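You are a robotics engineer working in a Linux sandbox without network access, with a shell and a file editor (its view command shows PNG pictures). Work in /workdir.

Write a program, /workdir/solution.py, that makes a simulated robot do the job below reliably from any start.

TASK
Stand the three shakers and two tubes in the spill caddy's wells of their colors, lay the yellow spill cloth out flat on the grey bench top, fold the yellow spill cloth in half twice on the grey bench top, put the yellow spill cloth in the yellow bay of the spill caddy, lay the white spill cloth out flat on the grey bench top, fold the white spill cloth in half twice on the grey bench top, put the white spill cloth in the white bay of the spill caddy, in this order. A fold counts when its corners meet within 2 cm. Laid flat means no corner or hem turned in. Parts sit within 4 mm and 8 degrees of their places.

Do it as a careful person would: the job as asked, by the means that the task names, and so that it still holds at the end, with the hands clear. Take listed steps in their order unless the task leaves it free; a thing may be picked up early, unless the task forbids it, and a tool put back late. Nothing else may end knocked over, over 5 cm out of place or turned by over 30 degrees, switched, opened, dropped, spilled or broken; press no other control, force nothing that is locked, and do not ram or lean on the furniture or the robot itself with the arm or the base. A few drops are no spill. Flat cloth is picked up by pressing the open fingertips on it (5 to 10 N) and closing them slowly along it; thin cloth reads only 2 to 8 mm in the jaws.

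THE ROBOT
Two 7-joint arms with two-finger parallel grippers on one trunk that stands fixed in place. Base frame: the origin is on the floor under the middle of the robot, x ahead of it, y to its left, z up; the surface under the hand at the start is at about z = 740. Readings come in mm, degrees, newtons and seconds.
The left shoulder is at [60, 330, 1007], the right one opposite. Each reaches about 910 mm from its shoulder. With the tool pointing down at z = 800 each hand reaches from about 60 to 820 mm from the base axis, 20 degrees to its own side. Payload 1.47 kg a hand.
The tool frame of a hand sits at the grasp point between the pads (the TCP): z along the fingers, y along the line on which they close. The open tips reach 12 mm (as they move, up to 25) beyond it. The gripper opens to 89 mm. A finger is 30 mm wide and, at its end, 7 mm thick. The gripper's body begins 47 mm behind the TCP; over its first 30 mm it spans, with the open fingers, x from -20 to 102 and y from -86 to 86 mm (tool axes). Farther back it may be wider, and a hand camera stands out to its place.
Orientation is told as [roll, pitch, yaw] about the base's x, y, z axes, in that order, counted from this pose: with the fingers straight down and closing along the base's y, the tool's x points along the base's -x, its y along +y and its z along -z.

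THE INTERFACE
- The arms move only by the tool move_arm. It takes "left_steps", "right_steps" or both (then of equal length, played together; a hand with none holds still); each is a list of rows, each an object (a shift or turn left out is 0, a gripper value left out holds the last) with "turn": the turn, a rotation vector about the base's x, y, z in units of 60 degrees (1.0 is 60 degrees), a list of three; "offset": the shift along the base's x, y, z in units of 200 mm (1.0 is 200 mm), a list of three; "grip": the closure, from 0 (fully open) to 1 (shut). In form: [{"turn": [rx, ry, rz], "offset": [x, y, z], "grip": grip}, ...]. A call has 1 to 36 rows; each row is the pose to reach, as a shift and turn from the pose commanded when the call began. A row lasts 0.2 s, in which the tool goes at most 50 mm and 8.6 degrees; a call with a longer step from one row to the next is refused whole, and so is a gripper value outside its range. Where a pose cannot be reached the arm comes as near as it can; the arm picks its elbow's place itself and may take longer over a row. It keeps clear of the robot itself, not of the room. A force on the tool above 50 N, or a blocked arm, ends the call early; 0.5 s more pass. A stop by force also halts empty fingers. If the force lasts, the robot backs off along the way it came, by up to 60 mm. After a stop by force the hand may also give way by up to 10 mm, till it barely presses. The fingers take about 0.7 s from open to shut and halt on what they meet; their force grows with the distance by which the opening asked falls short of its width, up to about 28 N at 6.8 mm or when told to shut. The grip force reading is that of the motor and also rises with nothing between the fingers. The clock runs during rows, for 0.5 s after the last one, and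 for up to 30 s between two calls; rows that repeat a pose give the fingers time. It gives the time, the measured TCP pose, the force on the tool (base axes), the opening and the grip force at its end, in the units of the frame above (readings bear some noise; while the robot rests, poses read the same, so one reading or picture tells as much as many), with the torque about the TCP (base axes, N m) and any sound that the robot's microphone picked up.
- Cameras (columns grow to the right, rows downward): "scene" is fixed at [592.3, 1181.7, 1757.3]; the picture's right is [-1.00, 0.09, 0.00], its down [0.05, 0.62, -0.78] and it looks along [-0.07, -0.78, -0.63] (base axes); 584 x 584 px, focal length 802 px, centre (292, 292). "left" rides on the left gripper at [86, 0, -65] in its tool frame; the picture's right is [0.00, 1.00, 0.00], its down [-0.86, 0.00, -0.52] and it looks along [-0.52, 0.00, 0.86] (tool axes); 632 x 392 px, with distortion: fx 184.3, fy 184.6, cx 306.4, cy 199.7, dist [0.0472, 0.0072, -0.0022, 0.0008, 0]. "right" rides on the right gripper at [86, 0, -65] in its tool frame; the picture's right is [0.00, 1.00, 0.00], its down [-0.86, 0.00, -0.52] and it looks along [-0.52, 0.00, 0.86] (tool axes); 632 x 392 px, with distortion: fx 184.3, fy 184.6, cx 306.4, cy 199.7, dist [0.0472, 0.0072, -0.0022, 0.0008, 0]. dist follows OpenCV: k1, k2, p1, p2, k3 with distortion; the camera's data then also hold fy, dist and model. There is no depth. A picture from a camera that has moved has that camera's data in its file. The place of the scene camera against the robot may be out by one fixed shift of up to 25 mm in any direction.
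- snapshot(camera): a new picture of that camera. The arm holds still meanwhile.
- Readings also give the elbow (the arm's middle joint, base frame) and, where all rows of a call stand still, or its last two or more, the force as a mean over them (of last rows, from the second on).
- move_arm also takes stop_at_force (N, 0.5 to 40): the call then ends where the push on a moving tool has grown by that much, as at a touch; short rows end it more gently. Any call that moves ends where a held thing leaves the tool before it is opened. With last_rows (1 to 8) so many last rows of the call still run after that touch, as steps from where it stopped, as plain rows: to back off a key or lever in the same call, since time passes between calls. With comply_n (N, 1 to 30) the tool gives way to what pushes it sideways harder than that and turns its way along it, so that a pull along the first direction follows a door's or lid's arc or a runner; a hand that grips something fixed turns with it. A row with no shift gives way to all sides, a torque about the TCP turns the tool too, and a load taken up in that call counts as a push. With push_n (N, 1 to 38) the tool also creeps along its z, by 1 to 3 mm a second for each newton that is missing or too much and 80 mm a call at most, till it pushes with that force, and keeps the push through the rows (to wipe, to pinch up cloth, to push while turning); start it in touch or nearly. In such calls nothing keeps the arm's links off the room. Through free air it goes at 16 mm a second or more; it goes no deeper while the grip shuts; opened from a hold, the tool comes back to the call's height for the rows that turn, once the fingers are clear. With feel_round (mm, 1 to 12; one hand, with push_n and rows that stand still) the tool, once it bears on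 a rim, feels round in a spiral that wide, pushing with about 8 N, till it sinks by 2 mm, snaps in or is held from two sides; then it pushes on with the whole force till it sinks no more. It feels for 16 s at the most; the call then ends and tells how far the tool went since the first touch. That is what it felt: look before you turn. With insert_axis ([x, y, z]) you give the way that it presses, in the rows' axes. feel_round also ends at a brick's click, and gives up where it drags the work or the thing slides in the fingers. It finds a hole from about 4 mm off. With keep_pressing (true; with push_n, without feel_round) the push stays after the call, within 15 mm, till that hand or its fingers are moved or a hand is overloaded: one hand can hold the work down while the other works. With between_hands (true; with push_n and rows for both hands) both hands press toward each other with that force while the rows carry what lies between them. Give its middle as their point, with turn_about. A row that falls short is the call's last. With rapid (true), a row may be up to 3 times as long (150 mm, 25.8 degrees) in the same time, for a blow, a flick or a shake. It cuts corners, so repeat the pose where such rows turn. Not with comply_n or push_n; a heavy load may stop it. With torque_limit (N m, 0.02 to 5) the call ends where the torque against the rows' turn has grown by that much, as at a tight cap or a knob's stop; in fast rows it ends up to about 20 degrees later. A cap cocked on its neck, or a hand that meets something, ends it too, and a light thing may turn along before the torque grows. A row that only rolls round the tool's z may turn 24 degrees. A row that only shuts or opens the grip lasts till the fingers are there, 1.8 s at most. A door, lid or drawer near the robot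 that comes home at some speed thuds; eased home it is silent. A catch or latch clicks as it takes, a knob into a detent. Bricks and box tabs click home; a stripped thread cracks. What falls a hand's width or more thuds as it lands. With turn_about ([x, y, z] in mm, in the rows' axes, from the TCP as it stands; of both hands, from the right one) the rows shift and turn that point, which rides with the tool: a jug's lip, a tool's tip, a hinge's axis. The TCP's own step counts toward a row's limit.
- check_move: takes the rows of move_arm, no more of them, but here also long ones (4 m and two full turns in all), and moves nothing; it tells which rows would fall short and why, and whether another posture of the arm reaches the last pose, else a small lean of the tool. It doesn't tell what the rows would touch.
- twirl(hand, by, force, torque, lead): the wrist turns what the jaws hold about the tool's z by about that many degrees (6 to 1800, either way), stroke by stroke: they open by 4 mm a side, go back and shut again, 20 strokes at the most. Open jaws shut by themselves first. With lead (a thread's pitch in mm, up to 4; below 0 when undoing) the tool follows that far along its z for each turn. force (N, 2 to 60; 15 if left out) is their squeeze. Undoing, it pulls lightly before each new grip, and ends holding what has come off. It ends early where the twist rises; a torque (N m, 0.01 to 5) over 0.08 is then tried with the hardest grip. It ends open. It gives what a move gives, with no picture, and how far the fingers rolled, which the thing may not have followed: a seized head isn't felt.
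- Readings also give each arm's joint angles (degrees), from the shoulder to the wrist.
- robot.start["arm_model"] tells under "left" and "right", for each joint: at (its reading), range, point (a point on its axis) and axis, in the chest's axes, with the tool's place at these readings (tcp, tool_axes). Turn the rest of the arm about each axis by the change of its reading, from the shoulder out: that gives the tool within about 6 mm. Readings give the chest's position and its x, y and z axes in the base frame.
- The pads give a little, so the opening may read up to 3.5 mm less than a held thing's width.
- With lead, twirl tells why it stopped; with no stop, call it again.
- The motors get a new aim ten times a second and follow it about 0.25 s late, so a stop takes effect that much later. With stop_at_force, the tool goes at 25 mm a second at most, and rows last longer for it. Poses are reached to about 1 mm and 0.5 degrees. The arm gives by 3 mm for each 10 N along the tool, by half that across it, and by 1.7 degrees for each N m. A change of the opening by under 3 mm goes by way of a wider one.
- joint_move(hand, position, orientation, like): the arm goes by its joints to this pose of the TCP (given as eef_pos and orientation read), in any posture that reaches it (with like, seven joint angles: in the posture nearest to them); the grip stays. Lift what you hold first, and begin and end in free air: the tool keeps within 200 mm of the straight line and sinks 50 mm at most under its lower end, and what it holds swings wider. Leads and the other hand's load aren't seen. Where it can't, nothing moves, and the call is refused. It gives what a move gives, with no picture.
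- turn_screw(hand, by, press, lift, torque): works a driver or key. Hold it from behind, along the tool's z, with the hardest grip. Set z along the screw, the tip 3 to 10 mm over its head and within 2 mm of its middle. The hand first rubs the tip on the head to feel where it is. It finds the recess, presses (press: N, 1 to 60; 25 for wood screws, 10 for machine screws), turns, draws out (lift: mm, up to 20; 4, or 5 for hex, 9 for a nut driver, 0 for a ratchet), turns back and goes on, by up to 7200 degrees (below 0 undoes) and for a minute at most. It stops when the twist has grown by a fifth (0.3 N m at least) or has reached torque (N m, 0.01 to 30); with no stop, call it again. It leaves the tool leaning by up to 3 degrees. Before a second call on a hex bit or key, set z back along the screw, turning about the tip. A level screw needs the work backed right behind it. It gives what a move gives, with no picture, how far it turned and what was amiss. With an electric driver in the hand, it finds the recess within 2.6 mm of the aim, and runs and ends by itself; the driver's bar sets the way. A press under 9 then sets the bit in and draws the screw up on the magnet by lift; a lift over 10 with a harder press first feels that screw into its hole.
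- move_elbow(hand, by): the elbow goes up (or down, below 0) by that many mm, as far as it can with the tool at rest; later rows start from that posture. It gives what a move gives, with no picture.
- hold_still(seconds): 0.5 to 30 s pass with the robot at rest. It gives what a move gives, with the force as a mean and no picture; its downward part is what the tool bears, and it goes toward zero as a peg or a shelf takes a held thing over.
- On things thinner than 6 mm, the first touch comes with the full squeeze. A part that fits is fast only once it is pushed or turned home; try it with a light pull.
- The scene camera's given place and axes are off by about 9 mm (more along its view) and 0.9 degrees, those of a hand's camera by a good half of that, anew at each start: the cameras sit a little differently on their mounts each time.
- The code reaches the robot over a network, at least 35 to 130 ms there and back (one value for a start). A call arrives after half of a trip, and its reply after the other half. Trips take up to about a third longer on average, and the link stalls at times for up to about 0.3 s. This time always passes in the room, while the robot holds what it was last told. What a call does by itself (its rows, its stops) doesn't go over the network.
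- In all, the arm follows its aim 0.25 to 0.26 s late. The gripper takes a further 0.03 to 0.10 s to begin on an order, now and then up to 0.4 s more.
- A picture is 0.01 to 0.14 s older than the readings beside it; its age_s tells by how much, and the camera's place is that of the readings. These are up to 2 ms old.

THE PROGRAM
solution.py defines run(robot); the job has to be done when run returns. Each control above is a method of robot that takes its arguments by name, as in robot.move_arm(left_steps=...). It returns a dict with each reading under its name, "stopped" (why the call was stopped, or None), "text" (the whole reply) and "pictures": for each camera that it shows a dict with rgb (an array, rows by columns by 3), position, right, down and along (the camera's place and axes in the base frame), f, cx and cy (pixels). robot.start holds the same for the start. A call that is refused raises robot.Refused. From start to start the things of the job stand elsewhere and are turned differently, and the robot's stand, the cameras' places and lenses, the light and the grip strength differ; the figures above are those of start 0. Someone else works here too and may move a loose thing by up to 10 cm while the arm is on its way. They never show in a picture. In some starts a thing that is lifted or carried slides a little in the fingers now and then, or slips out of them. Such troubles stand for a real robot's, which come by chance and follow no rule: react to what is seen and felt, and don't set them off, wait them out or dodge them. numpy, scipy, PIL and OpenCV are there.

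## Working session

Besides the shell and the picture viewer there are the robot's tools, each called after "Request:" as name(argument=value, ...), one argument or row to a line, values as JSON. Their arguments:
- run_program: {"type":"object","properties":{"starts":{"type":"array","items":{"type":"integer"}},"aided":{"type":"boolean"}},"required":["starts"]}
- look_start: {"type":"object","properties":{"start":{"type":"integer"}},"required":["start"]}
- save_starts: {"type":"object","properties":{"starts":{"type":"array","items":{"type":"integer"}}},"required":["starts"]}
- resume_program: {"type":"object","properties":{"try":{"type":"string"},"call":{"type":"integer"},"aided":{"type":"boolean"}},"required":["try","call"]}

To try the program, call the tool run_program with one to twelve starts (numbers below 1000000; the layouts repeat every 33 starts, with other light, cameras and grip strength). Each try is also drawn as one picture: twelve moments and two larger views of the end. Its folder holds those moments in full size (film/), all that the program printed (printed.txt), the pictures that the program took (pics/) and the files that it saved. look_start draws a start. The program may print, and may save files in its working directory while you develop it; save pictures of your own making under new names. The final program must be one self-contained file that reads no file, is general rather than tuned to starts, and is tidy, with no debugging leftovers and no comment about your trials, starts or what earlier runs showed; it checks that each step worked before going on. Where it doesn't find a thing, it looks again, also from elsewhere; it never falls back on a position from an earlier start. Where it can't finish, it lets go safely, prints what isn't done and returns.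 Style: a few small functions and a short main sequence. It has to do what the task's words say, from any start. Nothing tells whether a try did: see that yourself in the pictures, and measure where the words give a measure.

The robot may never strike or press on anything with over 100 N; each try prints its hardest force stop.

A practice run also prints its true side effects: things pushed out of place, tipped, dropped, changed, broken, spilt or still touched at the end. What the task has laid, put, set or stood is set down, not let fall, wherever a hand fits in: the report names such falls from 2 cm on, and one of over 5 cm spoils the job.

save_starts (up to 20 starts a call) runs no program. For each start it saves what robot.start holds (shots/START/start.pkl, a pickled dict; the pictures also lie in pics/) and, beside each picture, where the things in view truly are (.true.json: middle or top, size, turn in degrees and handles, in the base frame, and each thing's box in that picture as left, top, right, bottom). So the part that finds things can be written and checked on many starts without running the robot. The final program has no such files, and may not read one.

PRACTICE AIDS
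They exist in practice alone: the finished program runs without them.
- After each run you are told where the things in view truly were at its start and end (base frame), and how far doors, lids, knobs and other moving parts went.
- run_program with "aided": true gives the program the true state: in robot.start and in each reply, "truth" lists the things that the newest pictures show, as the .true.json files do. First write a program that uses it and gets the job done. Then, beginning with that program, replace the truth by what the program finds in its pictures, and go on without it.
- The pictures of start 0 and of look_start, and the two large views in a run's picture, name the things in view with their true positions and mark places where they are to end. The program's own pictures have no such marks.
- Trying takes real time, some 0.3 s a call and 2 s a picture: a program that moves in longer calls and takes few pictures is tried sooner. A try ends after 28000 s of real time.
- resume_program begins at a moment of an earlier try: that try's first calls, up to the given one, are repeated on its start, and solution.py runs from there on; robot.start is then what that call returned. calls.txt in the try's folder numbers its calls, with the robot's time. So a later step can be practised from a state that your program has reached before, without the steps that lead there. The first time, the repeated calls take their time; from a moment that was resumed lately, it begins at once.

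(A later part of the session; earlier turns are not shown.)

```bash
cd /workdir; grep -nE "^(transfer|fallen|seen|well|NOTE|REFUSED|bench)|Trace|STOP|stopped" runs/023_start244/log.txt | cut -c1-260 | head -70; ls runs/023_start244 | head -30; ls runs/023_start244/pics | wc -l; cat dev/dbg.py
```

```text
28:bench [ 210. -686.] [990. 502.] caddy [ 470.3 -355.3  112.5] mount [  1.6   2.2 -10.4  -0.1  -0.3  -0.3]
29:transfer ('green', True) {'green': array([ 446.8, -139.9]), 'black': array([721.1, -66.5]), 'purple': array([529.1, -27.8]), 'blue': array([815.8, -31.4]), 'orange': array([501.7,  91.6])} ('right', array([ 446.8, -139.9,  805. ,  -18.8,    0. ,   -0. ]), a
33:seen green [ 448.  -139.5] [-18.8   0.   -0. ]
40:well green [ 299.9 -326.3] 0.2135139109702346 [ 470.  -355.5  112.5]
43:   TEXT stopped in row 12 (right hand): the force on the tool changed by as much as was asked; the commanded pose now lies on the row's line, as far along as the tool got
47:transfer ('purple', True) {'black': array([721.1, -66.5]), 'purple': array([529.1, -27.8]), 'blue': array([815.8, -31.4]), 'orange': array([501.7,  91.6])} ('right', array([529.1, -27.8, 820. ,  47.8,   0. ,   0. ]), array([ 423.6, -275. ,  824. ,    8.6,  
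50:seen purple [531.1 -26.6] [47.8  0.   0. ]
57:well purple [ 424.3 -274.9] 0.12010909936754287 [ 470.6 -355.3  112.5]
60:   TEXT stopped in row 11 (right hand): the force on the tool changed by as much as was asked; the commanded pose now lies on the row's line, as far along as the tool got
64:transfer ('orange', True) {'black': array([721.1, -66.5]), 'blue': array([815.8, -31.4]), 'orange': array([501.7,  91.6])} ('right', array([501.7,  91.6, 820. ,  43.7,   0. ,   0. ]), array([ 567.5, -215.4,  824. ,   12.7,    0. ,    0. ]))
67:seen orange [503.4  88.7] [43.7  0.   0. ]
74:well orange [ 568.  -215.3] -0.1963616390963524 [ 470.8 -355.4  112.6]
77:   TEXT stopped in row 11 (right hand): the force on the tool changed by as much as was asked; the commanded pose now lies on the row's line, as far along as the tool got
81:transfer ('black', True) {'black': array([721.1, -66.5]), 'blue': array([815.8, -31.4])} ('right', array([721.1, -66.5, 805. ,  21.7,  13.9,   5.6]), array([ 359.2, -301.9,  809. ,   65.4,    6.3,   13.6]))
84:seen black [723.6 -64.7] [21.7 13.9  5.6]
89:   TEXT stopped in row 6 (right hand): the held thing left the tool; the commanded pose is now the measured one
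101:transfer None {'black': array([735.3,  13.8,  80. ]), 'blue': array([814.1, -30.9])} None
107:fallen black [733.9   9.4  76. ] 0.9623040556907654 None None
119:transfer None {'black': array([725.4, -11.6,  80. ]), 'blue': array([815.5, -29.2])} None
125:fallen black [734.4   9.7  76. ] 0.9312834739685059 None None
135:transfer None {'black': array([743.7,  47. , 248. ]), 'blue': array([815.8, -31.4])} None
141:fallen black [733.6   9.5  76. ] 0.9607937335968018 None None
155:transfer None {'black': array([673.2, 367.5,   0. ]), 'blue': array([813.8, -32.2])} None
161:fallen black [579.4 397.5 312. ] 0.5066238641738892 left [594.1 381.2 771.  -48.  -20.1  22.3]
175:transfer ('blue', True) {'black': array([691.5, 333.5]), 'blue': array([815.5, -29.9])} ('right', array([815.5, -29.9, 820. ,  21.7,  26. ,  10.3]), array([ 495.3, -245. ,  824. ,   11. ,   27.5,    5.4]))
179:seen blue [816.5 -32.4] [21.7 26.  10.3]
186:well blue [ 495.1 -245.3] 0.17916578878835157 [ 470.1 -355.4  112.7]
189:   TEXT stopped in row 11 (right hand): the force on the tool changed by as much as was asked; the commanded pose now lies on the row's line, as far along as the tool got
193:transfer ('black', False) {'black': array([691.5, 333.5])} ('left', array([691.5, 333.5, 805. ,   0.3,   0. ,   0. ]), array([502. , -22. , 805. , -38.5,   0. ,  -0. ]))
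197:seen black None [0.3 0.  0. ]
208:transfer None {'black': array([ 502.8, -269.2])} None
220:transfer ('black', True) {'black': array([718.4,  82.8])} ('right', array([718.4,  82.8, 805. ,  32.1,  23.7,  14.9]), array([ 359.1, -301.7,  809. ,   50.4,   17.8,   21.6]))
224:seen black None [32.1 23.7 14.9]
237:transfer ('black', True) {'black': array([717.9,  49. ])} ('right', array([717.9,  49. , 805. ,  29.9,  13. ,   7.5]), array([ 359.1, -301.7,  809. ,   65.4,    6.2,   13.6]))
241:seen black None [29.9 13.   7.5]
252:transfer None {'black': array([737.2,  14.8,  80. ])} None
258:fallen black [734.3   9.   76. ] 0.9595135450363159 None None
272:transfer None {'black': array([733.6, 381.8, 200. ])} None
278:fallen black [579.6 392.  324. ] 0.5250851511955261 left [597.4 379.  771.  -36.  -24.3  17.6]
290:transfer ('black', True) {'black': array([ 422.5, -509.6])} ('right', array([ 422.5, -509.6,  805. ,  -26.4,    0. ,   -0. ]), array([ 359.1, -301.7,  809. ,    5.4,    0. ,    0. ]))
294:seen black [ 301.8 -482.8] [-26.4   0.   -0. ]
295:transfer ('black', True) {'black': array([ 301.8, -482.8])} ('right', array([ 301.8, -482.8,  805. ,   27.7,    0. ,    0. ]), array([ 359.1, -301.7,  809. ,    5.4,    0. ,    0. ]))
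298:seen black [ 256.3 -341.2] [27.7  0.   0. ]
299:transfer ('black', True) {'black': array([ 256.3, -341.2])} ('right', array([ 256.3, -341.2,  805. , -153.3,  -13.4,   -6.7]), array([ 359.1, -301.7,  809. ,   65.4,    6.2,   13.6]))
308:seen black [ 156.8 -362.3] [-153.3  -13.4   -6.7]
309:transfer ('black', False) {'black': array([ 156.8, -362.3])} ('left', array([ 156.8, -362.3,  805. ,  -82. ,    2.1,  -14.9]), array([502. , -22. , 805. , -38.5,  11.7,  -9.3]))
317:seen black [ 165.9 -305.4] [-82.    2.1 -14.9]
318:transfer ('black', False) {'black': array([ 165.9, -305.4])} ('left', array([ 165.9, -305.4,  805. ,  -80.5,    0. ,   -0. ]), array([502. , -22. , 805. , -38.5,   0. ,  -0. ]))
322:seen black [ 162.7 -301.2] [-80.5   0.   -0. ]
338:transfer None {'black': array([ 506.3, -266.9])} None
350:transfer None {'black': array([750.2,  77.9, 256. ])} None
356:fallen black [733.9   9.4  76. ] 0.9431872963905334 None None
368:transfer None {'black': array([701.4, 388.1, 272. ])} None
374:fallen black [580.1 395.6 324. ] 0.4752868413925171 left [597.9 382.7 771.  -36.  -24.3  17.6]
384:transfer None {'black': array([ 506.1, -266.8])} None
394:transfer ('black', False) {'black': array([549., 351.])} ('left', array([549. , 351. , 805. ,   2.5,   0. ,   0. ]), array([502. , -22. , 805. , -38.5,   0. ,  -0. ]))
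400:seen black None [2.5 0.  0. ]
411:transfer None {'black': array([ 960.6, -638.3,  280. ])} None
417:fallen black [ 952.3 -676.2  356. ] 0.46312516927719116 None None
428:transfer None {'black': array([ 504.4, -267.8])} None
440:transfer None {'black': None} None
454:transfer None {'black': array([762.6,  28.7, 160. ])} None
460:fallen black [734.3   9.2  76. ] 0.9276341199874878 None None
470:transfer None {'black': array([ 501.6, -270. ])} None
calls.txt
film
film.png
log.txt
pics
printed.txt
solution.py
360
"""wraps the robot for logging; redirects prints to log.txt"""
import sys,os,time,json,traceback,numpy as np
class Spy:
    def __init__(s,robot):
        s.r=robot; s.Refused=robot.Refused; s.start=robot.start; s.n=0; s.t=0; s.t0=time.time(); s.truth={}; s.quiet=False; s.stop=1e12
        s.keep(robot.start)
        s.out=sys.stdout; sys.stdout=open('log.txt','w',buffering=1)
    def keep(s,r):
        for t in r.get('truth',[]): s.truth[t['name']]=t
    def __getattr__(s,name):
        def call(**kw):
            if time.time()>s.stop: raise KeyError('time is up')
            r=getattr(s.r,name)(**kw); s.n+=1; s.keep(r); s.t=r.get('t',s.t)
            if name=='snapshot': print(f'   #{s.n} snap',(sorted(__import__('glob').glob('pics/*.png')) or [kw['camera']])[-1]); return r
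            hs=[h for h in ('left','right') if h+'_steps' in kw or kw.get('hand')==h]
            o={k:v for k,v in kw.items() if not k.endswith('_steps')}
            if 't' in r:
                print(f"   #{s.n} t={r['t']} rt={time.time()-s.t0:.0f}",name if name!='move_arm' else '',o or '',*[f"{h[0].upper()}{len(kw.get(h+'_steps',[]))} {r[h+'_eef_pos']} {r[h+'_orientation']} F{r[h+'_contact_force']} w{r[h+'_opening']} g{r[h+'_grip_force']} J{[round(j) for j in r[h+'_joint angles']]} E{[round(j) for j in r[h+'_elbow']]}" for h in hs])
            for l in r['text'].split('\n'):
                if not l.startswith(('t:','left_','right_','chest','left joints','right joints')): print('   TEXT',l[:260])
            return r
        return call
def start_no(): return int(os.getcwd().split('start')[-1])
```

```bash
cd /workdir; grep -nE "SEE|VAR|PINCH|taut|RIM|Trouble" runs/023_start252/log.txt | cut -c1-200 | tail -40; ls runs/023_start252 | head -80 | tr '\n' ' '
```

```text
2317:SEE 69 yellow slide 1 [242.4 481.4] side 124.5 box 172.5 141.0 [(74, 1.3), (108, 1.9), (77, 1.6), (90, 0.1)]
2323:    o=flatten(rig,room,colour,shun,rng); plain=rng.integers(2); skew=(10,14)[plain]; print('VAR skew',skew)
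2333:    raise Trouble("the cloth is out of reach")
2334:sol.Trouble: the cloth is out of reach
2340:SEE 70 yellow slide 1 [204.3 504.9] side 60.9 box 63.0 63.0 [(86, 1.2), (82, 1.3), (90, 0.1)]
2346:    o=flatten(rig,room,colour,shun,rng); plain=rng.integers(2); skew=(10,14)[plain]; print('VAR skew',skew)
2356:    raise Trouble("the cloth is out of reach")
2357:sol.Trouble: the cloth is out of reach
2377:SEE 71 yellow slide 1 [241.  490.3] side 111.7 box 195.2 105.0 [(80, 0.6), (92, 1.5), (29, 6.8), (90, 0.1)]
2383:    o=flatten(rig,room,colour,shun,rng); plain=rng.integers(2); skew=(10,14)[plain]; print('VAR skew',skew)
2393:    raise Trouble("the cloth is out of reach")
2394:sol.Trouble: the cloth is out of reach
2400:SEE 72 yellow slide 1 [202.4 504.5] side 58.7 box 63.0 58.5 [(84, 1.3), (87, 1.1), (90, 0.1)]
2406:    o=flatten(rig,room,colour,shun,rng); plain=rng.integers(2); skew=(10,14)[plain]; print('VAR skew',skew)
2416:    raise Trouble("the cloth is out of reach")
2417:sol.Trouble: the cloth is out of reach
2437:SEE 73 yellow slide 1 [218.6 508.1] side 65.7 box 110.3 87.1 [(25, 7.8), (45, 4.6), (90, 0.1)]
2443:    o=flatten(rig,room,colour,shun,rng); plain=rng.integers(2); skew=(10,14)[plain]; print('VAR skew',skew)
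2453:    raise Trouble("the cloth is out of reach")
2454:sol.Trouble: the cloth is out of reach
2474:SEE 74 yellow slide 1 [247.8 480.9] side 127.6 box 167.6 136.5 [(70, 1.1), (99, 1.7), (98, 1.5), (90, 0.1)]
2480:    o=flatten(rig,room,colour,shun,rng); plain=rng.integers(2); skew=(10,14)[plain]; print('VAR skew',skew)
2490:    raise Trouble("the cloth is out of reach")
2491:sol.Trouble: the cloth is out of reach
2497:SEE 75 yellow slide 1 [209.6 503.8] side 66.6 box 73.5 64.5 [(103, 1.3), (85, 0.9), (90, 0.1)]
2503:    o=flatten(rig,room,colour,shun,rng); plain=rng.integers(2); skew=(10,14)[plain]; print('VAR skew',skew)
2513:    raise Trouble("the cloth is out of reach")
2514:sol.Trouble: the cloth is out of reach
2534:SEE 76 yellow slide 1 [245.2 496.6] side 105.3 box 189.8 101.9 [(70, 1.6), (116, 1.9), (55, 3.2), (90, 0.1)]
2540:    o=flatten(rig,room,colour,shun,rng); plain=rng.integers(2); skew=(10,14)[plain]; print('VAR skew',skew)
2550:    raise Trouble("the cloth is out of reach")
2551:sol.Trouble: the cloth is out of reach
2555:SEE 77 yellow slide 1 [207.8 503.1] side 65.0 box 70.5 64.5 [(97, 1.1), (81, 1.3), (90, 0.1)]
2561:    o=flatten(rig,room,colour,shun,rng); plain=rng.integers(2); skew=(10,14)[plain]; print('VAR skew',skew)
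2571:    raise Trouble("the cloth is out of reach")
2572:sol.Trouble: the cloth is out of reach
2592:SEE 78 yellow slide 1 [216.6 510.5] side 61.0 box 96.7 78.1 [(8, 21.2), (53, 4.2), (90, 0.1)]
2598:    o=flatten(rig,room,colour,shun,rng); plain=rng.integers(2); skew=(10,14)[plain]; print('VAR skew',skew)
2608:    raise Trouble("the cloth is out of reach")
2609:sol.Trouble: the cloth is out of reach
calls.txt film film.png log.txt o_00_yellow.png o_01_yellow.png o_02_yellow.png o_03_yellow.png o_04_yellow.png o_05_yellow.png o_06_yellow.png o_07_yellow.png o_08_yellow.png o_09_yellow.png o_10_yellow.png o_11_yellow.png o_12_yellow.png o_13_yellow.png o_14_yellow.png o_15_yellow.png o_16_yellow.png o_17_yellow.png o_18_yellow.png o_19_yellow.png o_20_yellow.png o_21_yellow.png o_22_yellow.png o_23_yellow.png o_24_yellow.png o_25_yellow.png o_26_yellow.png o_27_yellow.png o_28_yellow.png o_29_yellow.png o_30_yellow.png o_31_yellow.png o_32_yellow.png o_33_yellow.png o_34_yellow.png o_35_yellow.png o_36_yellow.png o_37_yellow.png o_38_yellow.png o_39_yellow.png o_40_yellow.png o_41_yellow.png o_42_yellow.png o_43_yellow.png o_44_yellow.png o_45_yellow.png o_46_yellow.png o_47_yellow.png o_48_yellow.png o_49_yellow.png o_50_yellow.png o_51_yellow.png o_52_yellow.png o_53_yellow.png o_54_yellow.png o_55_yellow.png o_56_yellow.png o_57_yellow.png o_58_yellow.png o_59_yellow.png o_60_yellow.png o_61_yellow.png o_62_yellow.png o_63_yellow.png o_64_yellow.png o_65_yellow.png o_66_yellow.png o_67_yellow.png o_68_yellow.png o_69_yellow.png o_70_yellow.png o_71_yellow.png o_72_yellow.png o_73_yellow.png o_74_yellow.png o_75_yellow.png 
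```

```bash
cd /workdir; grep -nE "SEE" runs/023_start252/log.txt | cut -c1-150 | sed -n 30,60p; cat dev/lg.sh; cat dev/mont.py; cat dev/seq.py
```

```text
925:SEE 29 yellow slide 1 [212.7 497.9] side 76.8 box 85.5 83.2 [(70, 1.2), (76, 1.3), (90, 0.1)]
966:SEE 30 yellow slide 1 [248.  477.1] side 133.3 box 166.5 145.8 [(74, 0.9), (172, 7.1), (108, 2.0), (90, 0.1)]
989:SEE 31 yellow slide 1 [206.9 503. ] side 63.7 box 67.5 63.0 [(99, 1.1), (90, 0.8), (90, 0.1)]
1042:SEE 32 yellow slide 1 [221.6 498.9] side 84.7 box 112.5 105.7 [(40, 4.5), (73, 1.9), (90, 0.1)]
1081:SEE 33 yellow slide 1 [248.3 480.5] side 129.9 box 174.0 136.4 [(78, 0.9), (98, 2.0), (104, 1.3), (90, 0.1)]
1102:SEE 34 yellow slide 1 [207.9 500.8] side 67.9 box 71.2 70.5 [(93, 1.0), (85, 1.1), (90, 0.1)]
1137:SEE 35 yellow slide 1 [248.6 494.8] side 111.0 box 206.6 96.0 [(80, 1.0), (107, 2.0), (38, 6.1), (90, 0.1)]
1174:SEE 36 yellow slide 1 [212.1 508.3] side 57.7 box 96.1 94.1 [(11, 14.7), (38, 6.2), (90, 0.1)]
1211:SEE 37 yellow slide 1 [241.2 482. ] side 121.4 box 157.5 135.0 [(82, 0.4), (106, 2.1), (114, 2.2), (90, 0.1)]
1232:SEE 38 yellow slide 1 [203.1 502.3] side 61.1 box 66.0 60.0 [(82, 1.5), (86, 0.8), (90, 0.1)]
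1267:SEE 39 yellow slide 1 [219.5 489.4] side 91.6 box 96.0 94.6 [(75, 1.1), (98, 2.0), (95, 0.4), (90, 0.1)]
1304:SEE 40 yellow slide 1 [212.  507.2] side 59.2 box 100.8 95.2 [(21, 8.3), (37, 6.0), (90, 0.1)]
1343:SEE 41 yellow slide 1 [242.8 480.6] side 123.4 box 160.5 135.0 [(102, 2.1), (90, 0.1), (86, 0.1)]
1394:SEE 42 yellow slide 1 [221.8 500.9] side 82.1 box 117.0 101.6 [(30, 6.1), (64, 2.8), (90, 0.1)]
1431:SEE 43 yellow slide 1 [247.3 486. ] side 123.6 box 178.9 129.8 [(76, 1.1), (108, 2.1), (86, 0.9), (90, 0.1)]
1466:SEE 44 yellow slide 1 [242.  494.6] side 106.7 box 197.2 94.5 [(84, 0.6), (101, 1.8), (28, 7.7), (90, 0.1)]
1503:SEE 45 yellow slide 1 [214.  505.8] side 63.0 box 104.6 96.1 [(25, 7.3), (39, 5.9), (90, 0.1)]
1542:SEE 46 yellow slide 1 [240.  480.8] side 121.0 box 154.5 133.1 [(92, 2.1), (112, 2.3), (111, 2.3), (90, 0.1), (91, 0.2)]
1565:SEE 47 yellow slide 1 [200.  506.3] side 55.7 box 58.5 56.9 [(78, 1.8), (79, 1.6), (90, 0.1)]
1600:SEE 48 yellow slide 1 [241.6 495.1] side 106.3 box 192.8 105.0 [(74, 1.1), (116, 2.1), (45, 4.8), (90, 0.1)]
1637:SEE 49 yellow slide 1 [212.5 508.4] side 56.3 box 100.6 87.1 [(19, 9.6), (32, 6.9), (90, 0.1)]
1674:SEE 50 yellow slide 1 [250.9 480.4] side 133.0 box 185.3 137.7 [(81, 0.5), (103, 1.2), (89, 0.8), (90, 0.1)]
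1697:SEE 51 yellow slide 1 [206.6 508.2] side 58.5 box 67.5 54.0 [(99, 1.1), (77, 1.7), (90, 0.1)]
1768:SEE 52 yellow slide 1 [250.1 479.1] side 133.2 box 175.9 136.5 [(78, 0.6), (95, 2.1), (109, 1.7), (90, 0.1)]
1791:SEE 53 yellow slide 1 [208.3 506.3] side 62.1 box 70.5 58.5 [(94, 1.1), (77, 1.6), (90, 0.1)]
1826:SEE 54 yellow slide 1 [241.3 492.7] side 109.5 box 195.8 102.0 [(80, 0.6), (105, 1.9), (36, 6.0), (90, 0.1)]
1861:SEE 55 yellow slide 1 [217.7 504.7] side 72.6 box 101.9 96.1 [(65, 2.6), (90, 0.1), (29, 3.9)]
1896:SEE 56 yellow slide 1 [247.7 484.2] side 125.4 box 174.9 136.5 [(64, 1.6), (107, 2.1), (102, 2.1), (90, 0.1)]
1919:SEE 57 yellow slide 1 [205.9 508.2] side 59.4 box 67.5 56.2 [(94, 1.0), (73, 2.1), (90, 0.1)]
1956:SEE 58 yellow slide 1 [245.1 494.5] side 108.5 box 205.8 97.5 [(77, 1.4), (106, 1.9), (34, 6.4), (90, 0.1)]
1993:SEE 59 yellow slide 1 [216.8 511.8] side 60.1 box 100.1 79.6 [(14, 11.9), (45, 5.2), (90, 0.1)]
#!/bin/sh
# lg.sh run from to : compact log
sed -n "${2:-1},${3:-9999}p" /workdir/runs/$1/log.txt | sed -E 's/ J\[[^]]*\]//g; s/ E\[[^]]*\]//g; s/ rt=[0-9]+//; s/array//g; s/^ +//; s/, /,/g' | cut -c1-${4:-200}
import sys, numpy as np, cv2
def mont(ims, cols, scale=1.0):
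    ims=[cv2.resize(i,None,fx=scale,fy=scale,interpolation=cv2.INTER_AREA if scale<1 else cv2.INTER_CUBIC) if scale!=1 else i for i in ims]
    h=max(i.shape[0] for i in ims); w=max(i.shape[1] for i in ims)
    rows=(len(ims)+cols-1)//cols
    out=np.zeros((rows*h,cols*w,3),np.uint8)
    for k,i in enumerate(ims):
        if i.ndim==2: i=cv2.cvtColor(i,cv2.COLOR_GRAY2BGR)
        out[k//cols*h:k//cols*h+i.shape[0],k%cols*w:k%cols*w+i.shape[1]]=i
    return out
if __name__=='__main__':
    out,cols,scale=sys.argv[1],int(sys.argv[2]),float(sys.argv[3])
    ims=[]
    for f in sys.argv[4:]:
        i=cv2.imread(f); cv2.putText(i,f[-28:],(4,16),0,0.5,(0,0,255),1); ims.append(i)
    cv2.imwrite(out,mont(ims,cols,scale))
"""seq.py run scale start:a-b ... : outline pictures, 7 per row"""
import sys,glob,cv2,numpy as np
run,scale=sys.argv[1],float(sys.argv[2]); ims=[]; W=int(__import__('os').environ.get('W',7))
for spec in sys.argv[3:]:
    s,r=spec.split(':'); a,b=map(int,r.split('-')); row=[]
    for k in range(a,b+1):
        for f in glob.glob(f'/workdir/runs/{run}_start{s}/o_{k:02d}_*'):
            im=cv2.resize(cv2.imread(f),None,fx=scale,fy=scale,interpolation=cv2.INTER_AREA); cv2.putText(im,f'{s}:{k}',(2,12),0,.4,(255,255,255),1); row.append(im)
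    ims+=row+[0*row[0]]*(-len(row)%W)
cv2.imwrite('/workdir/dev/view/a.png',np.vstack([np.hstack(ims[i:i+W]) for i in range(0,len(ims),W)]))
```

```bash
cd /workdir; grep -nE "SEE" runs/023_start252/log.txt | cut -c1-150 | sed -n 14,30p; 
```

```text
455:SEE 13 yellow slide 1 [191.4 476.2] side 62.6 box 117.2 42.7 [(47, 3.8), (33, 9.5)]
494:SEE 14 yellow slide 2 [367.9 474.1] side 63.3 box 100.2 51.0 [(42, 6.5), (95, 1.3), (80, 0.5)]
515:SEE 15 yellow slide 1 [253.1 483.1] side 132.3 box 189.8 125.8 [(80, 1.3), (128, 2.5), (92, 0.7), (90, 0.1)]
536:SEE 16 yellow slide 1 [205.6 491.3] side 73.5 box 87.0 64.5 [(84, 1.0), (92, 0.8), (90, 0.1)]
569:SEE 17 yellow slide 1 [238.6 499.5] side 94.2 box 129.0 79.5 [(103, 1.0), (84, 1.0), (90, 0.1)]
610:SEE 18 yellow slide 2 [352.3 435.9] side 62.9 box 103.6 49.5 [(73, 2.7), (42, 5.8)]
631:SEE 19 yellow slide 1 [246.5 481.7] side 123.0 box 154.5 126.2 [(46, 3.1), (124, 2.3), (90, 0.1)]
652:SEE 20 yellow slide 1 [198.9 491.8] side 66.7 box 91.5 55.5 [(62, 2.9), (95, 0.9), (90, 0.1)]
691:SEE 21 yellow slide 2 [356.  489.3] side 55.6 box 111.7 41.1 [(26, 10.7), (38, 8.0)]
712:SEE 22 yellow slide 1 [246.3 498.5] side 104.3 box 159.0 89.2 [(68, 1.6), (83, 0.6), (90, 0.1)]
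733:SEE 23 yellow slide 1 [199.2 494.1] side 65.3 box 84.0 54.0 [(70, 2.2), (88, 0.5), (90, 0.1)]
768:SEE 24 yellow slide 1 [242.5 510.3] side 82.5 box 153.1 57.0 [(109, 1.3), (43, 3.6), (89, 0.1)]
805:SEE 25 yellow slide 1 [253.6 479.7] side 135.8 box 187.1 156.8 [(28, 8.7), (85, 1.7), (90, 0.1)]
828:SEE 26 yellow slide 1 [206.5 494.7] side 75.5 box 90.3 75.0 [(71, 1.7), (82, 0.9), (90, 0.1)]
865:SEE 27 yellow slide 1 [245.3 487.9] side 119.1 box 179.8 124.5 [(89, 0.1), (80, 0.9), (63, 2.3), (90, 0.1)]
888:SEE 28 yellow slide 1 [196.9 502.5] side 55.6 box 70.8 51.0 [(57, 3.2), (76, 1.5), (90, 0.1)]
925:SEE 29 yellow slide 1 [212.7 497.9] side 76.8 box 85.5 83.2 [(70, 1.2), (76, 1.3), (90, 0.1)]
```

```bash
cd /workdir; grep -nE "SEE" runs/023_start252/log.txt | cut -c1-150 | sed -n 1,14p; sh dev/lg.sh 023_start252 300 440 190 | grep -v "^TEXT" | cut -c1-200 | head -120
```

```text
139:SEE 0 yellow first 1 [769.6 274. ] side 150.2 box 193.6 189.9 [(93, 0.6), (56, 5.5), (175, 7.2), (85, 1.3)]
151:SEE 1 yellow slide 1 [495.1  13.5] side 189.8 box 246.8 220.1 [(94, 0.6), (167, 5.4), (66, 3.4), (95, 0.7)]
170:SEE 2 yellow lay 1 [509.5 -64.5] side 189.4 box 297.7 160.1 [(107, 1.9), (89, 0.4), (109, 1.8), (92, 0.7)]
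188:SEE 3 yellow lay 1 [433.1   1. ] side 223.4 box 240.4 239.1 [(113, 1.5), (86, 0.3), (90, 0.7), (83, 1.4)]
212:SEE 4 yellow lay 1 [532.5  21.6] side 231.5 box 246.1 245.0 [(89, 0.5), (77, 1.4), (66, 2.5), (92, 0.5)]
233:SEE 5 yellow lay 1 [430.6  24.6] side 240.6 box 249.5 241.4 [(98, 0.6), (91, 0.2), (90, 0.7), (80, 1.4)]
255:SEE 6 yellow fold1 1 [514.7 -23.3] side 178.9 box 255.1 128.7 [(91, 1.2), (91, 0.4), (91, 0.5), (87, 0.6)]
307:SEE 7 yellow fold2 2 [469.5 489.3] side 79.6 box 121.6 70.5 [(55, 4.2), (118, 2.4), (97, 1.4), (122, 2.1)]
326:SEE 8 yellow first 1 [254.4 498.7] side 108.7 box 179.7 100.1 [(44, 3.0), (66, 2.2), (90, 0.1)]
349:SEE 9 yellow slide 1 [215.7 493.2] side 83.7 box 88.5 87.0 [(101, 0.9), (87, 0.9), (90, 0.1)]
386:SEE 10 yellow slide 1 [278.7 474.8] side 146.1 box 202.5 133.5 [(23, 7.8), (107, 1.8), (90, 0.1)]
409:SEE 11 yellow slide 1 [234.9 482.5] side 113.4 box 127.5 114.0 [(121, 2.1), (83, 1.0), (90, 0.1)]
432:SEE 12 yellow slide 1 [204.3 474.8] side 85.2 box 124.4 68.7 [(68, 2.1), (102, 1.1), (90, 0.1)]
455:SEE 13 yellow slide 1 [191.4 476.2] side 62.6 box 117.2 42.7 [(47, 3.8), (33, 9.5)]
#233 snap pics/275_left.png
#234 snap pics/276_right.png
#235 t=503.1   R12 [400.4,-450.5,1029.4] [0.1,0.1,-179.8] F[0.7,-0.4,-0.9] w88.7 g0.0
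#236 t=505.2   L7 [419.4,464.1,1036.6] [0.1,14.1,-159.8] F[0.7,0.2,0.2] w88.9 g0.1
#237 snap pics/279_left.png
#238 t=507.5   L7 [225.7,477.9,1037.1] [0.1,13.8,-138.2] F[-0.1,-0.8,0.1] w88.9 g0.1
#239 snap pics/281_left.png
SEE 7 yellow fold2 2 [469.5 489.3] side 79.6 box 121.6 70.5 [(55,4.2),(118,2.4),(97,1.4),(122,2.1)]
#240 t=510.0   L7 [408.4,463.1,1035.7] [-0.1,13.7,-158.8] F[-0.3,0.4,-0.4] w88.9 g0.0
#241 snap pics/283_left.png
#242 t=512.3   L7 [210.6,477.0,1037.9] [-0.2,14.2,-136.1] F[0.0,0.4,0.4] w88.9 g0.1
#243 t=513.2 move_elbow {'hand': 'left','by': 150} L0 [210.8,477.0,1037.9] [-0.2,14.1,-136.2] F[0.3,-0.6,-0.7] w88.9 g0.1
#244 snap pics/286_left.png
#245 t=516.7   L9 [380.7,439.3,1067.8] [0.0,14.1,-179.6] F[0.3,0.7,0.2] w88.9 g0.1 R9 [429.2,-269.6,1080.9] [-0.2,17.9,-180.0] F[0.8,0.7,-0.2] w88.7 g0.1
#246 snap pics/289_left.png
#247 snap pics/290_right.png
#248 t=519.2   L8 [569.2,288.5,1069.1] [0.2,39.9,-179.7] F[-0.3,0.5,0.3] w88.9 g0.1 R8 [571.2,-89.2,1072.6] [0.1,40.1,179.9] F[0.8,0.4,0.5] w88.7 g0.1
#249 snap pics/292_left.png
#250 snap pics/293_right.png
#251 t=521.7   L8 [350.9,321.0,1068.8] [0.0,14.1,-180.0] F[0.1,-0.4,0.5] w88.9 g0.0 R8 [380.0,30.8,1066.1] [0.3,14.1,-179.9] F[-0.1,-0.4,-0.9] w88.7 g0.1
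#252 snap pics/295_left.png
#253 snap pics/296_right.png
#254 t=526.8   R13 [395.6,-449.8,1028.7] [0.1,-0.2,-180.0] F[-0.1,0.7,-0.3] w88.7 g0.0
#255 t=528.8   L7 [264.8,455.2,1037.6] [0.0,14.1,-148.8] F[-0.5,-0.2,0.4] w88.9 g0.1
#256 snap pics/299_left.png
SEE 8 yellow first 1 [254.4 498.7] side 108.7 box 179.7 100.1 [(44,3.0),(66,2.2),(90,0.1)]
Traceback (most recent call last):
File "solution.py",line 128,in run
try: shun=cycle(rig,room,'yellow',rng,shun)
~~~~~^^^^^^^^^^^^^^^^^^^^^^^^^^^^
File "solution.py",line 108,in cycle
o=flatten(rig,room,colour,shun,rng); plain=rng.integers(2); skew=(10,14)[plain]; print('VAR skew',skew)
File "solution.py",line 45,in flatten
if gap(o.centre,room.zone) > 160: P["tag"] = "slide"; slide_in(rig,room,o)
~~~~~~~~^^^^^^^^^^^^^^
File "/workdir/dev/sol.py",line 1205,in slide_in
hand,p = easiest_grip(room,[(back / 30 + swing / 30,rim - back * unit(way),LAYER,heading(way) + 90 + swing)
~~~~~~~~~~~~^^^^^^^^^^^^^^^^^^^^^^^^^^^^^^^^^^^^^^^^^^^^^^^^^^^^^^^^^^^^^^^^^^^^^^^^^^^^^^^^^^^^^^^^^^
for back in (32,60,90) for swing in (0,45,90)])
^^^^^^^^^^^^^^^^^^^^^^^^^^^^^^^^^^^^^^^^^^^^^^^^^^^
File "/workdir/dev/sol.py",line 1197,in easiest_grip
raise Trouble("the cloth is out of reach")
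sol.Trouble: the cloth is out of reach

#257 t=530.7   L4 [205.2,454.0,1036.5] [0.0,13.7,-139.1] F[-0.5,1.2,0.0] w88.9 g0.0
#258 t=531.7 move_elbow {'hand': 'left','by': 150} L0 [205.2,454.0,1036.5] [0.0,13.7,-139.1] F[-0.2,0.4,-0.3] w88.9 g0.1
#259 snap pics/302_left.png
SEE 9 yellow slide 1 [215.7 493.2] side 83.7 box 88.5 87.0 [(101,0.9),(87,0.9),(90,0.1)]
Traceback (most recent call last):
File "solution.py",line 128,in run
try: shun=cycle(rig,room,'yellow',rng,shun)
~~~~~^^^^^^^^^^^^^^^^^^^^^^^^^^^^
File "solution.py",line 108,in cycle
o=flatten(rig,room,colour,shun,rng); plain=rng.integers(2); skew=(10,14)[plain]; print('VAR skew',skew)
File "solution.py",line 45,in flatten
if gap(o.centre,room.zone) > 160: P["tag"] = "slide"; slide_in(rig,room,o)
~~~~~~~~^^^^^^^^^^^^^^
File "/workdir/dev/sol.py",line 1205,in slide_in
hand,p = easiest_grip(room,[(back / 30 + swing / 30,rim - back * unit(way),LAYER,heading(way) + 90 + swing)
~~~~~~~~~~~~^^^^^^^^^^^^^^^^^^^^^^^^^^^^^^^^^^^^^^^^^^^^^^^^^^^^^^^^^^^^^^^^^^^^^^^^^^^^^^^^^^^^^^^^^^
for back in (32,60,90) for swing in (0,45,90)])
^^^^^^^^^^^^^^^^^^^^^^^^^^^^^^^^^^^^^^^^^^^^^^^^^^^
File "/workdir/dev/sol.py",line 1197,in easiest_grip
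raise Trouble("the cloth is out of reach")
sol.Trouble: the cloth is out of reach

#260 t=533.4   L3 [170.3,444.8,1034.0] [0.2,14.0,-133.8] F[0.6,-0.3,-0.4] w88.9 g0.0
#261 t=534.3 move_elbow {'hand': 'left','by': 150} L0 [170.3,444.8,1034.0] [0.2,14.0,-133.8] F[-0.1,-1.1,-0.5] w88.9 g0.1
#262 snap pics/305_left.png
#263 t=537.1   L9 [411.2,306.5,1074.5] [-0.3,13.8,-179.7] F[0.4,0.6,-0.2] w88.9 g0.2 R9 [461.5,-399.0,1080.3] [-0.2,18.0,179.8] F[-0.8,-0.2,0.3] w88.7 g0.0
#264 snap pics/307_left.png
#265 snap pics/308_right.png
#266 t=540.4   L8 [599.3,162.9,1071.6] [0.1,39.9,-179.8] F[0.0,0.5,-0.1] w88.9 g0.1 R8 [598.6,-222.5,1072.2] [-0.2,40.0,-179.9] F[-1.0,0.6,0.1] w88.7 g0.1
#267 snap pics/310_left.png
#268 snap pics/311_right.png
#269 t=543.0   L8 [376.4,189.7,1071.8] [-0.1,14.3,-179.8] F[0.2,0.5,-0.9] w88.9 g0.0 R8 [409.6,-99.6,1070.2] [-0.1,14.1,179.9] F[0.2,0.1,-0.4] w88.7 g0.1
#270 t=544.0 move_elbow {'hand': 'left','by': 150} L0 [376.6,189.6,1071.6] [-0.1,14.2,-179.8] F[0.4,0.1,0.6] w88.9 g0.1
#271 snap pics/315_left.png
#272 snap pics/316_right.png
#273 t=548.3   R10 [401.9,-451.0,1031.1] [0.0,0.0,-179.8] F[-0.7,-1.3,-0.4] w88.7 g0.1
#274 t=550.6   L8 [292.9,401.6,1035.4] [-0.1,14.1,-162.8] F[0.4,-0.1,0.1] w88.9 g0.0
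#275 snap pics/319_left.png
SEE 10 yellow slide 1 [278.7 474.8] side 146.1 box 202.5 133.5 [(23,7.8),(107,1.8),(90,0.1)]
Traceback (most recent call last):
File "solution.py",line 128,in run
try: shun=cycle(rig,room,'yellow',rng,shun)
~~~~~^^^^^^^^^^^^^^^^^^^^^^^^^^^^
File "solution.py",line 108,in cycle
o=flatten(rig,room,colour,shun,rng); plain=rng.integers(2); skew=(10,14)[plain]; print('VAR skew',skew)
File "solution.py",line 45,in flatten
if gap(o.centre,room.zone) > 160: P["tag"] = "slide"; slide_in(rig,room,o)
~~~~~~~~^^^^^^^^^^^^^^
File "/workdir/dev/sol.py",line 1205,in slide_in
hand,p = easiest_grip(room,[(back / 30 + swing / 30,rim - back * unit(way),LAYER,heading(way) + 90 + swing)
~~~~~~~~~~~~^^^^^^^^^^^^^^^^^^^^^^^^^^^^^^^^^^^^^^^^^^^^^^^^^^^^^^^^^^^^^^^^^^^^^^^^^^^^^^^^^^^^^^^^^^
for back in (32,60,90) for swing in (0,45,90)])
^^^^^^^^^^^^^^^^^^^^^^^^^^^^^^^^^^^^^^^^^^^^^^^^^^^
File "/workdir/dev/sol.py",line 1197,in easiest_grip
raise Trouble("the cloth is out of reach")
sol.Trouble: the cloth is out of reach

#276 t=552.7   L5 [222.6,435.6,1035.5] [0.2,14.1,-146.5] F[0.2,-0.4,-0.3] w88.9 g0.0
#277 t=553.8 move_elbow {'hand': 'left','by': 150} L0 [222.8,435.3,1035.5] [0.1,14.0,-146.6] F[0.3,-0.9,0.3] w88.9 g0.0
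#278 snap pics/322_left.png
SEE 11 yellow slide 1 [234.9 482.5] side 113.4 box 127.5 114.0 [(121,2.1),(83,1.0),(90,0.1)]
Traceback (most recent call last):
File "solution.py",line 128,in run
try: shun=cycle(rig,room,'yellow',rng,shun)
~~~~~^^^^^^^^^^^^^^^^^^^^^^^^^^^^
File "solution.py",line 108,in cycle
o=flatten(rig,room,colour,shun,rng); plain=rng.integers(2); skew=(10,14)[plain]; print('VAR skew',skew)
File "solution.py",line 45,in flatten
if gap(o.centre,room.zone) > 160: P["tag"] = "slide"; slide_in(rig,room,o)
~~~~~~~~^^^^^^^^^^^^^^
File "/workdir/dev/sol.py",line 1205,in slide_in
hand,p = easiest_grip(room,[(back / 30 + swing / 30,rim - back * unit(way),LAYER,heading(way) + 90 + swing)
~~~~~~~~~~~~^^^^^^^^^^^^^^^^^^^^^^^^^^^^^^^^^^^^^^^^^^^^^^^^^^^^^^^^^^^^^^^^^^^^^^^^^^^^^^^^^^^^^^^^^^
for back in (32,60,90) for swing in (0,45,90)])
^^^^^^^^^^^^^^^^^^^^^^^^^^^^^^^^^^^^^^^^^^^^^^^^^^^
File "/workdir/dev/sol.py",line 1197,in easiest_grip
```

```bash
cd /workdir; sh dev/lg.sh 023_start252 255 300 230 | cut -c1-230; ls runs/023_start252/pics | sed -n 1,400p | tr '\n' ' ' | cut -c1-1500
```

```text
SEE 6 yellow fold1 1 [514.7 -23.3] side 178.9 box 255.1 128.7 [(91,1.2),(91,0.4),(91,0.5),(87,0.6)]
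#196 t=438.8   R16 [386.1,-133.3,822.5] [0.2,17.0,135.3] F[-0.7,0.3,0.2] w88.7 g0.1
#197 snap pics/237_right.png
GAP fold1 255 129 short 7.7 -1.9 gap 7.7
VAR fold2 plain 44 5
#198 t=442.6   R11 [399.3,-449.6,1029.1] [-0.1,-0.1,180.0] F[-0.9,0.9,-0.2] w88.7 g0.1
#199 t=446.9   L18 [507.5,-113.0,880.8] [0.1,0.0,-179.9] F[0.0,0.0,0.4] w44.4 g0.2
#200 t=448.6   L5 [505.5,-112.8,791.6] [0.1,-0.1,-180.0] F[0.6,0.2,0.0] w44.4 g0.1
#201 t=450.1  {'stop_at_force': 5} L4 [506.3,-114.7,771.6] [0.1,0.0,-179.9] F[-0.7,1.7,2.5] w44.4 g0.1
#202 t=453.6  {'push_n': 5} L12 [506.7,-98.5,772.5] [0.4,0.2,-179.8] F[0.2,-1.1,3.7] w12.3 g24.8
PINCH 44 5 [12.3]
RIM 0 0 12.3
#203 t=458.3   L20 [506.0,61.7,783.4] [37.8,0.0,-180.0] F[0.1,-0.1,2.9] w3.0 g10.6
#204 t=460.5   L7 [504.7,75.2,783.3] [37.7,-0.1,-179.8] F[0.1,-1.1,2.6] w41.6 g0.1
#205 t=462.9   L8 [505.7,104.4,918.2] [-0.2,-0.1,-179.7] F[-0.1,0.1,-0.1] w41.6 g0.0
#206 t=465.8   L11 [400.8,451.5,1027.5] [-0.1,-0.1,-179.7] F[0.6,-0.8,0.2] w41.6 g0.1
#207 t=470.0   R14 [466.8,27.5,1036.2] [0.0,14.1,-138.9] F[-0.7,0.8,-0.8] w88.7 g0.0
#208 snap pics/249_right.png
#209 t=473.5   L13 [408.4,310.2,1068.6] [0.0,13.9,-179.8] F[-0.7,0.3,0.3] w88.9 g0.1 R13 [460.6,-402.2,1080.1] [0.0,17.9,180.0] F[-0.4,0.6,0.6] w88.7 g0.1
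#210 t=474.8 move_elbow {'hand': 'left','by': 150} L0 [408.6,310.5,1068.4] [0.1,13.8,-179.8] F[0.3,-0.6,-0.8] w88.9 g0.2
TEXT left hand out of reach,approached as far as the arm can: row 1
#211 snap pics/252_left.png
#212 snap pics/253_right.png
#213 t=477.4   L8 [602.2,157.9,1066.6] [-0.1,39.9,179.9] F[-0.1,0.5,-1.0] w88.9 g0.1 R8 [599.1,-220.8,1068.0] [-0.2,40.1,180.0] F[-0.6,0.3,-0.4] w88.7 g0.0
#214 snap pics/255_left.png
#215 snap pics/256_right.png
#216 t=479.9   L8 [377.6,193.1,1067.9] [-0.1,13.8,179.8] F[0.3,-0.1,-1.1] w88.9 g0.0 R8 [412.2,-99.3,1069.8] [0.0,14.2,-179.9] F[-0.1,0.1,0.7] w88.7 g0.1
#217 t=481.0 move_elbow {'hand': 'left','by': 150} L0 [377.7,193.0,1067.6] [-0.1,13.8,179.8] F[0.1,0.0,-1.0] w88.9 g0.1
TEXT left hand out of reach,approached as far as the arm can: row 1
#218 snap pics/259_left.png
#219 snap pics/260_right.png
#220 t=484.6   R10 [400.2,-451.5,1030.3] [-0.3,0.0,179.9] F[0.1,0.9,0.8] w88.7 g0.0
#221 t=486.9   L8 [308.6,413.4,1034.7] [-0.1,13.9,-162.8] F[0.1,0.0,0.0] w88.9 g0.0
#222 snap pics/263_left.png
#223 t=489.1   L7 [167.4,457.5,1033.9] [0.0,14.2,-129.7] F[-0.6,-0.1,0.8] w88.9 g0.1
#224 t=490.2 move_elbow {'hand': 'left','by': 150} L0 [167.6,458.0,1033.9] [-0.2,14.1,-129.8] F[-0.4,0.9,-0.2] w88.9 g0.0
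TEXT left hand out of reach,approached as far as the arm can: row 1
#225 snap pics/267_left.png
#226 t=493.1   L9 [428.8,380.3,1072.7] [-0.2,14.2,-179.7] F[0.2,0.5,-1.4] w88.9 g0.1 R9 [480.3,-328.0,1081.3] [-0.2,18.0,179.7] F[0.2,-0.5,-0.1] w88.7 g0.1
#227 snap pics/269_left.png
#228 snap pics/270_right.png
#229 t=495.7   L8 [617.7,229.0,1067.9] [0.0,40.1,-179.8] F[-0.5,0.5,0.0] w88.9 g0.1 R8 [620.6,-151.7,1068.3] [-0.3,39.9,179.8] F[-0.9,-0.4,-0.8] w88.7 g0.1
#230 snap pics/272_left.png
#231 snap pics/273_right.png
#232 t=498.2   L8 [400.6,258.7,1072.3] [-0.4,14.1,180.0] F[-0.1,-1.1,-0.2] w88.9 g0.1 R8 [429.2,-29.4,1072.5] [0.2,14.2,-179.9] F[0.2,-0.3,-0.1] w88.7 g0.0
#233 snap pics/275_left.png
000_left.json 000_left.png 000_right.json 000_right.png 000_scene.json 000_scene.png 006_left.json 006_left.png 007_right.json 007_right.png 009_left.json 009_left.png 010_right.json 010_right.png 013_left.json 013_left.png 014_right.json 014_right.png 019_right.json 019_right.png 023_right.json 023_right.png 027_right.json 027_right.png 030_right.json 030_right.png 038_right.json 038_right.png 047_right.json 047_right.png 051_right.json 051_right.png 060_right.json 060_right.png 066_right.json 066_right.png 069_right.json 069_right.png 077_right.json 077_right.png 088_right.json 088_right.png 092_right.json 092_right.png 1000_left.json 1000_left.png 1001_right.json 1001_right.png 1006_left.json 1006_left.png 1009_left.json 1009_left.png 100_right.json 100_right.png 1012_left.json 1012_left.png 1014_left.json 1014_left.png 1015_right.json 1015_right.png 1017_left.json 1017_left.png 1018_right.json 1018_right.png 1021_left.json 1021_left.png 1022_right.json 1022_right.png 1025_left.json 1025_left.png 1028_left.json 1028_left.png 1030_left.json 1030_left.png 1032_left.json 1032_left.png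 1033_right.json 1033_right.png 1035_left.json 1035_left.png 1036_right.json 1036_right.png 1038_left.json 1038_left.png 1039_right.json 1039_right.png 1042_left.json 1042_left.png 1045_left.json 1045_left.png 1047_left.json 1047_left.png 1048_right.json 1048_right.png 1050_left.json 1050_left.png 1051_right.json 1051_right.png 1054_left.json 1054_left.png 1055_right.json 1055_right.png 1058_left
```

```bash
cd /workdir; python3 dev/mont.py dev/view/a.png 2 0.8 runs/023_start252/pics/{249_right,252_left,259_left,260_right,263_left,256_right}.png; cp runs/023_start252/film.png dev/view/b.png; python3 -c "
import cv2; print(cv2.imread('dev/view/b.png').shape)"; ls runs/023_start252/film
```

```text
(1000, 1280, 3)
00_0s.png
01_50s.png
02_90s.png
03_151s.png
04_247s.png
05_353s.png
06_544s.png
07_710s.png
08_877s.png
09_1084s.png
10_1267s.png
11_1501s.png
```

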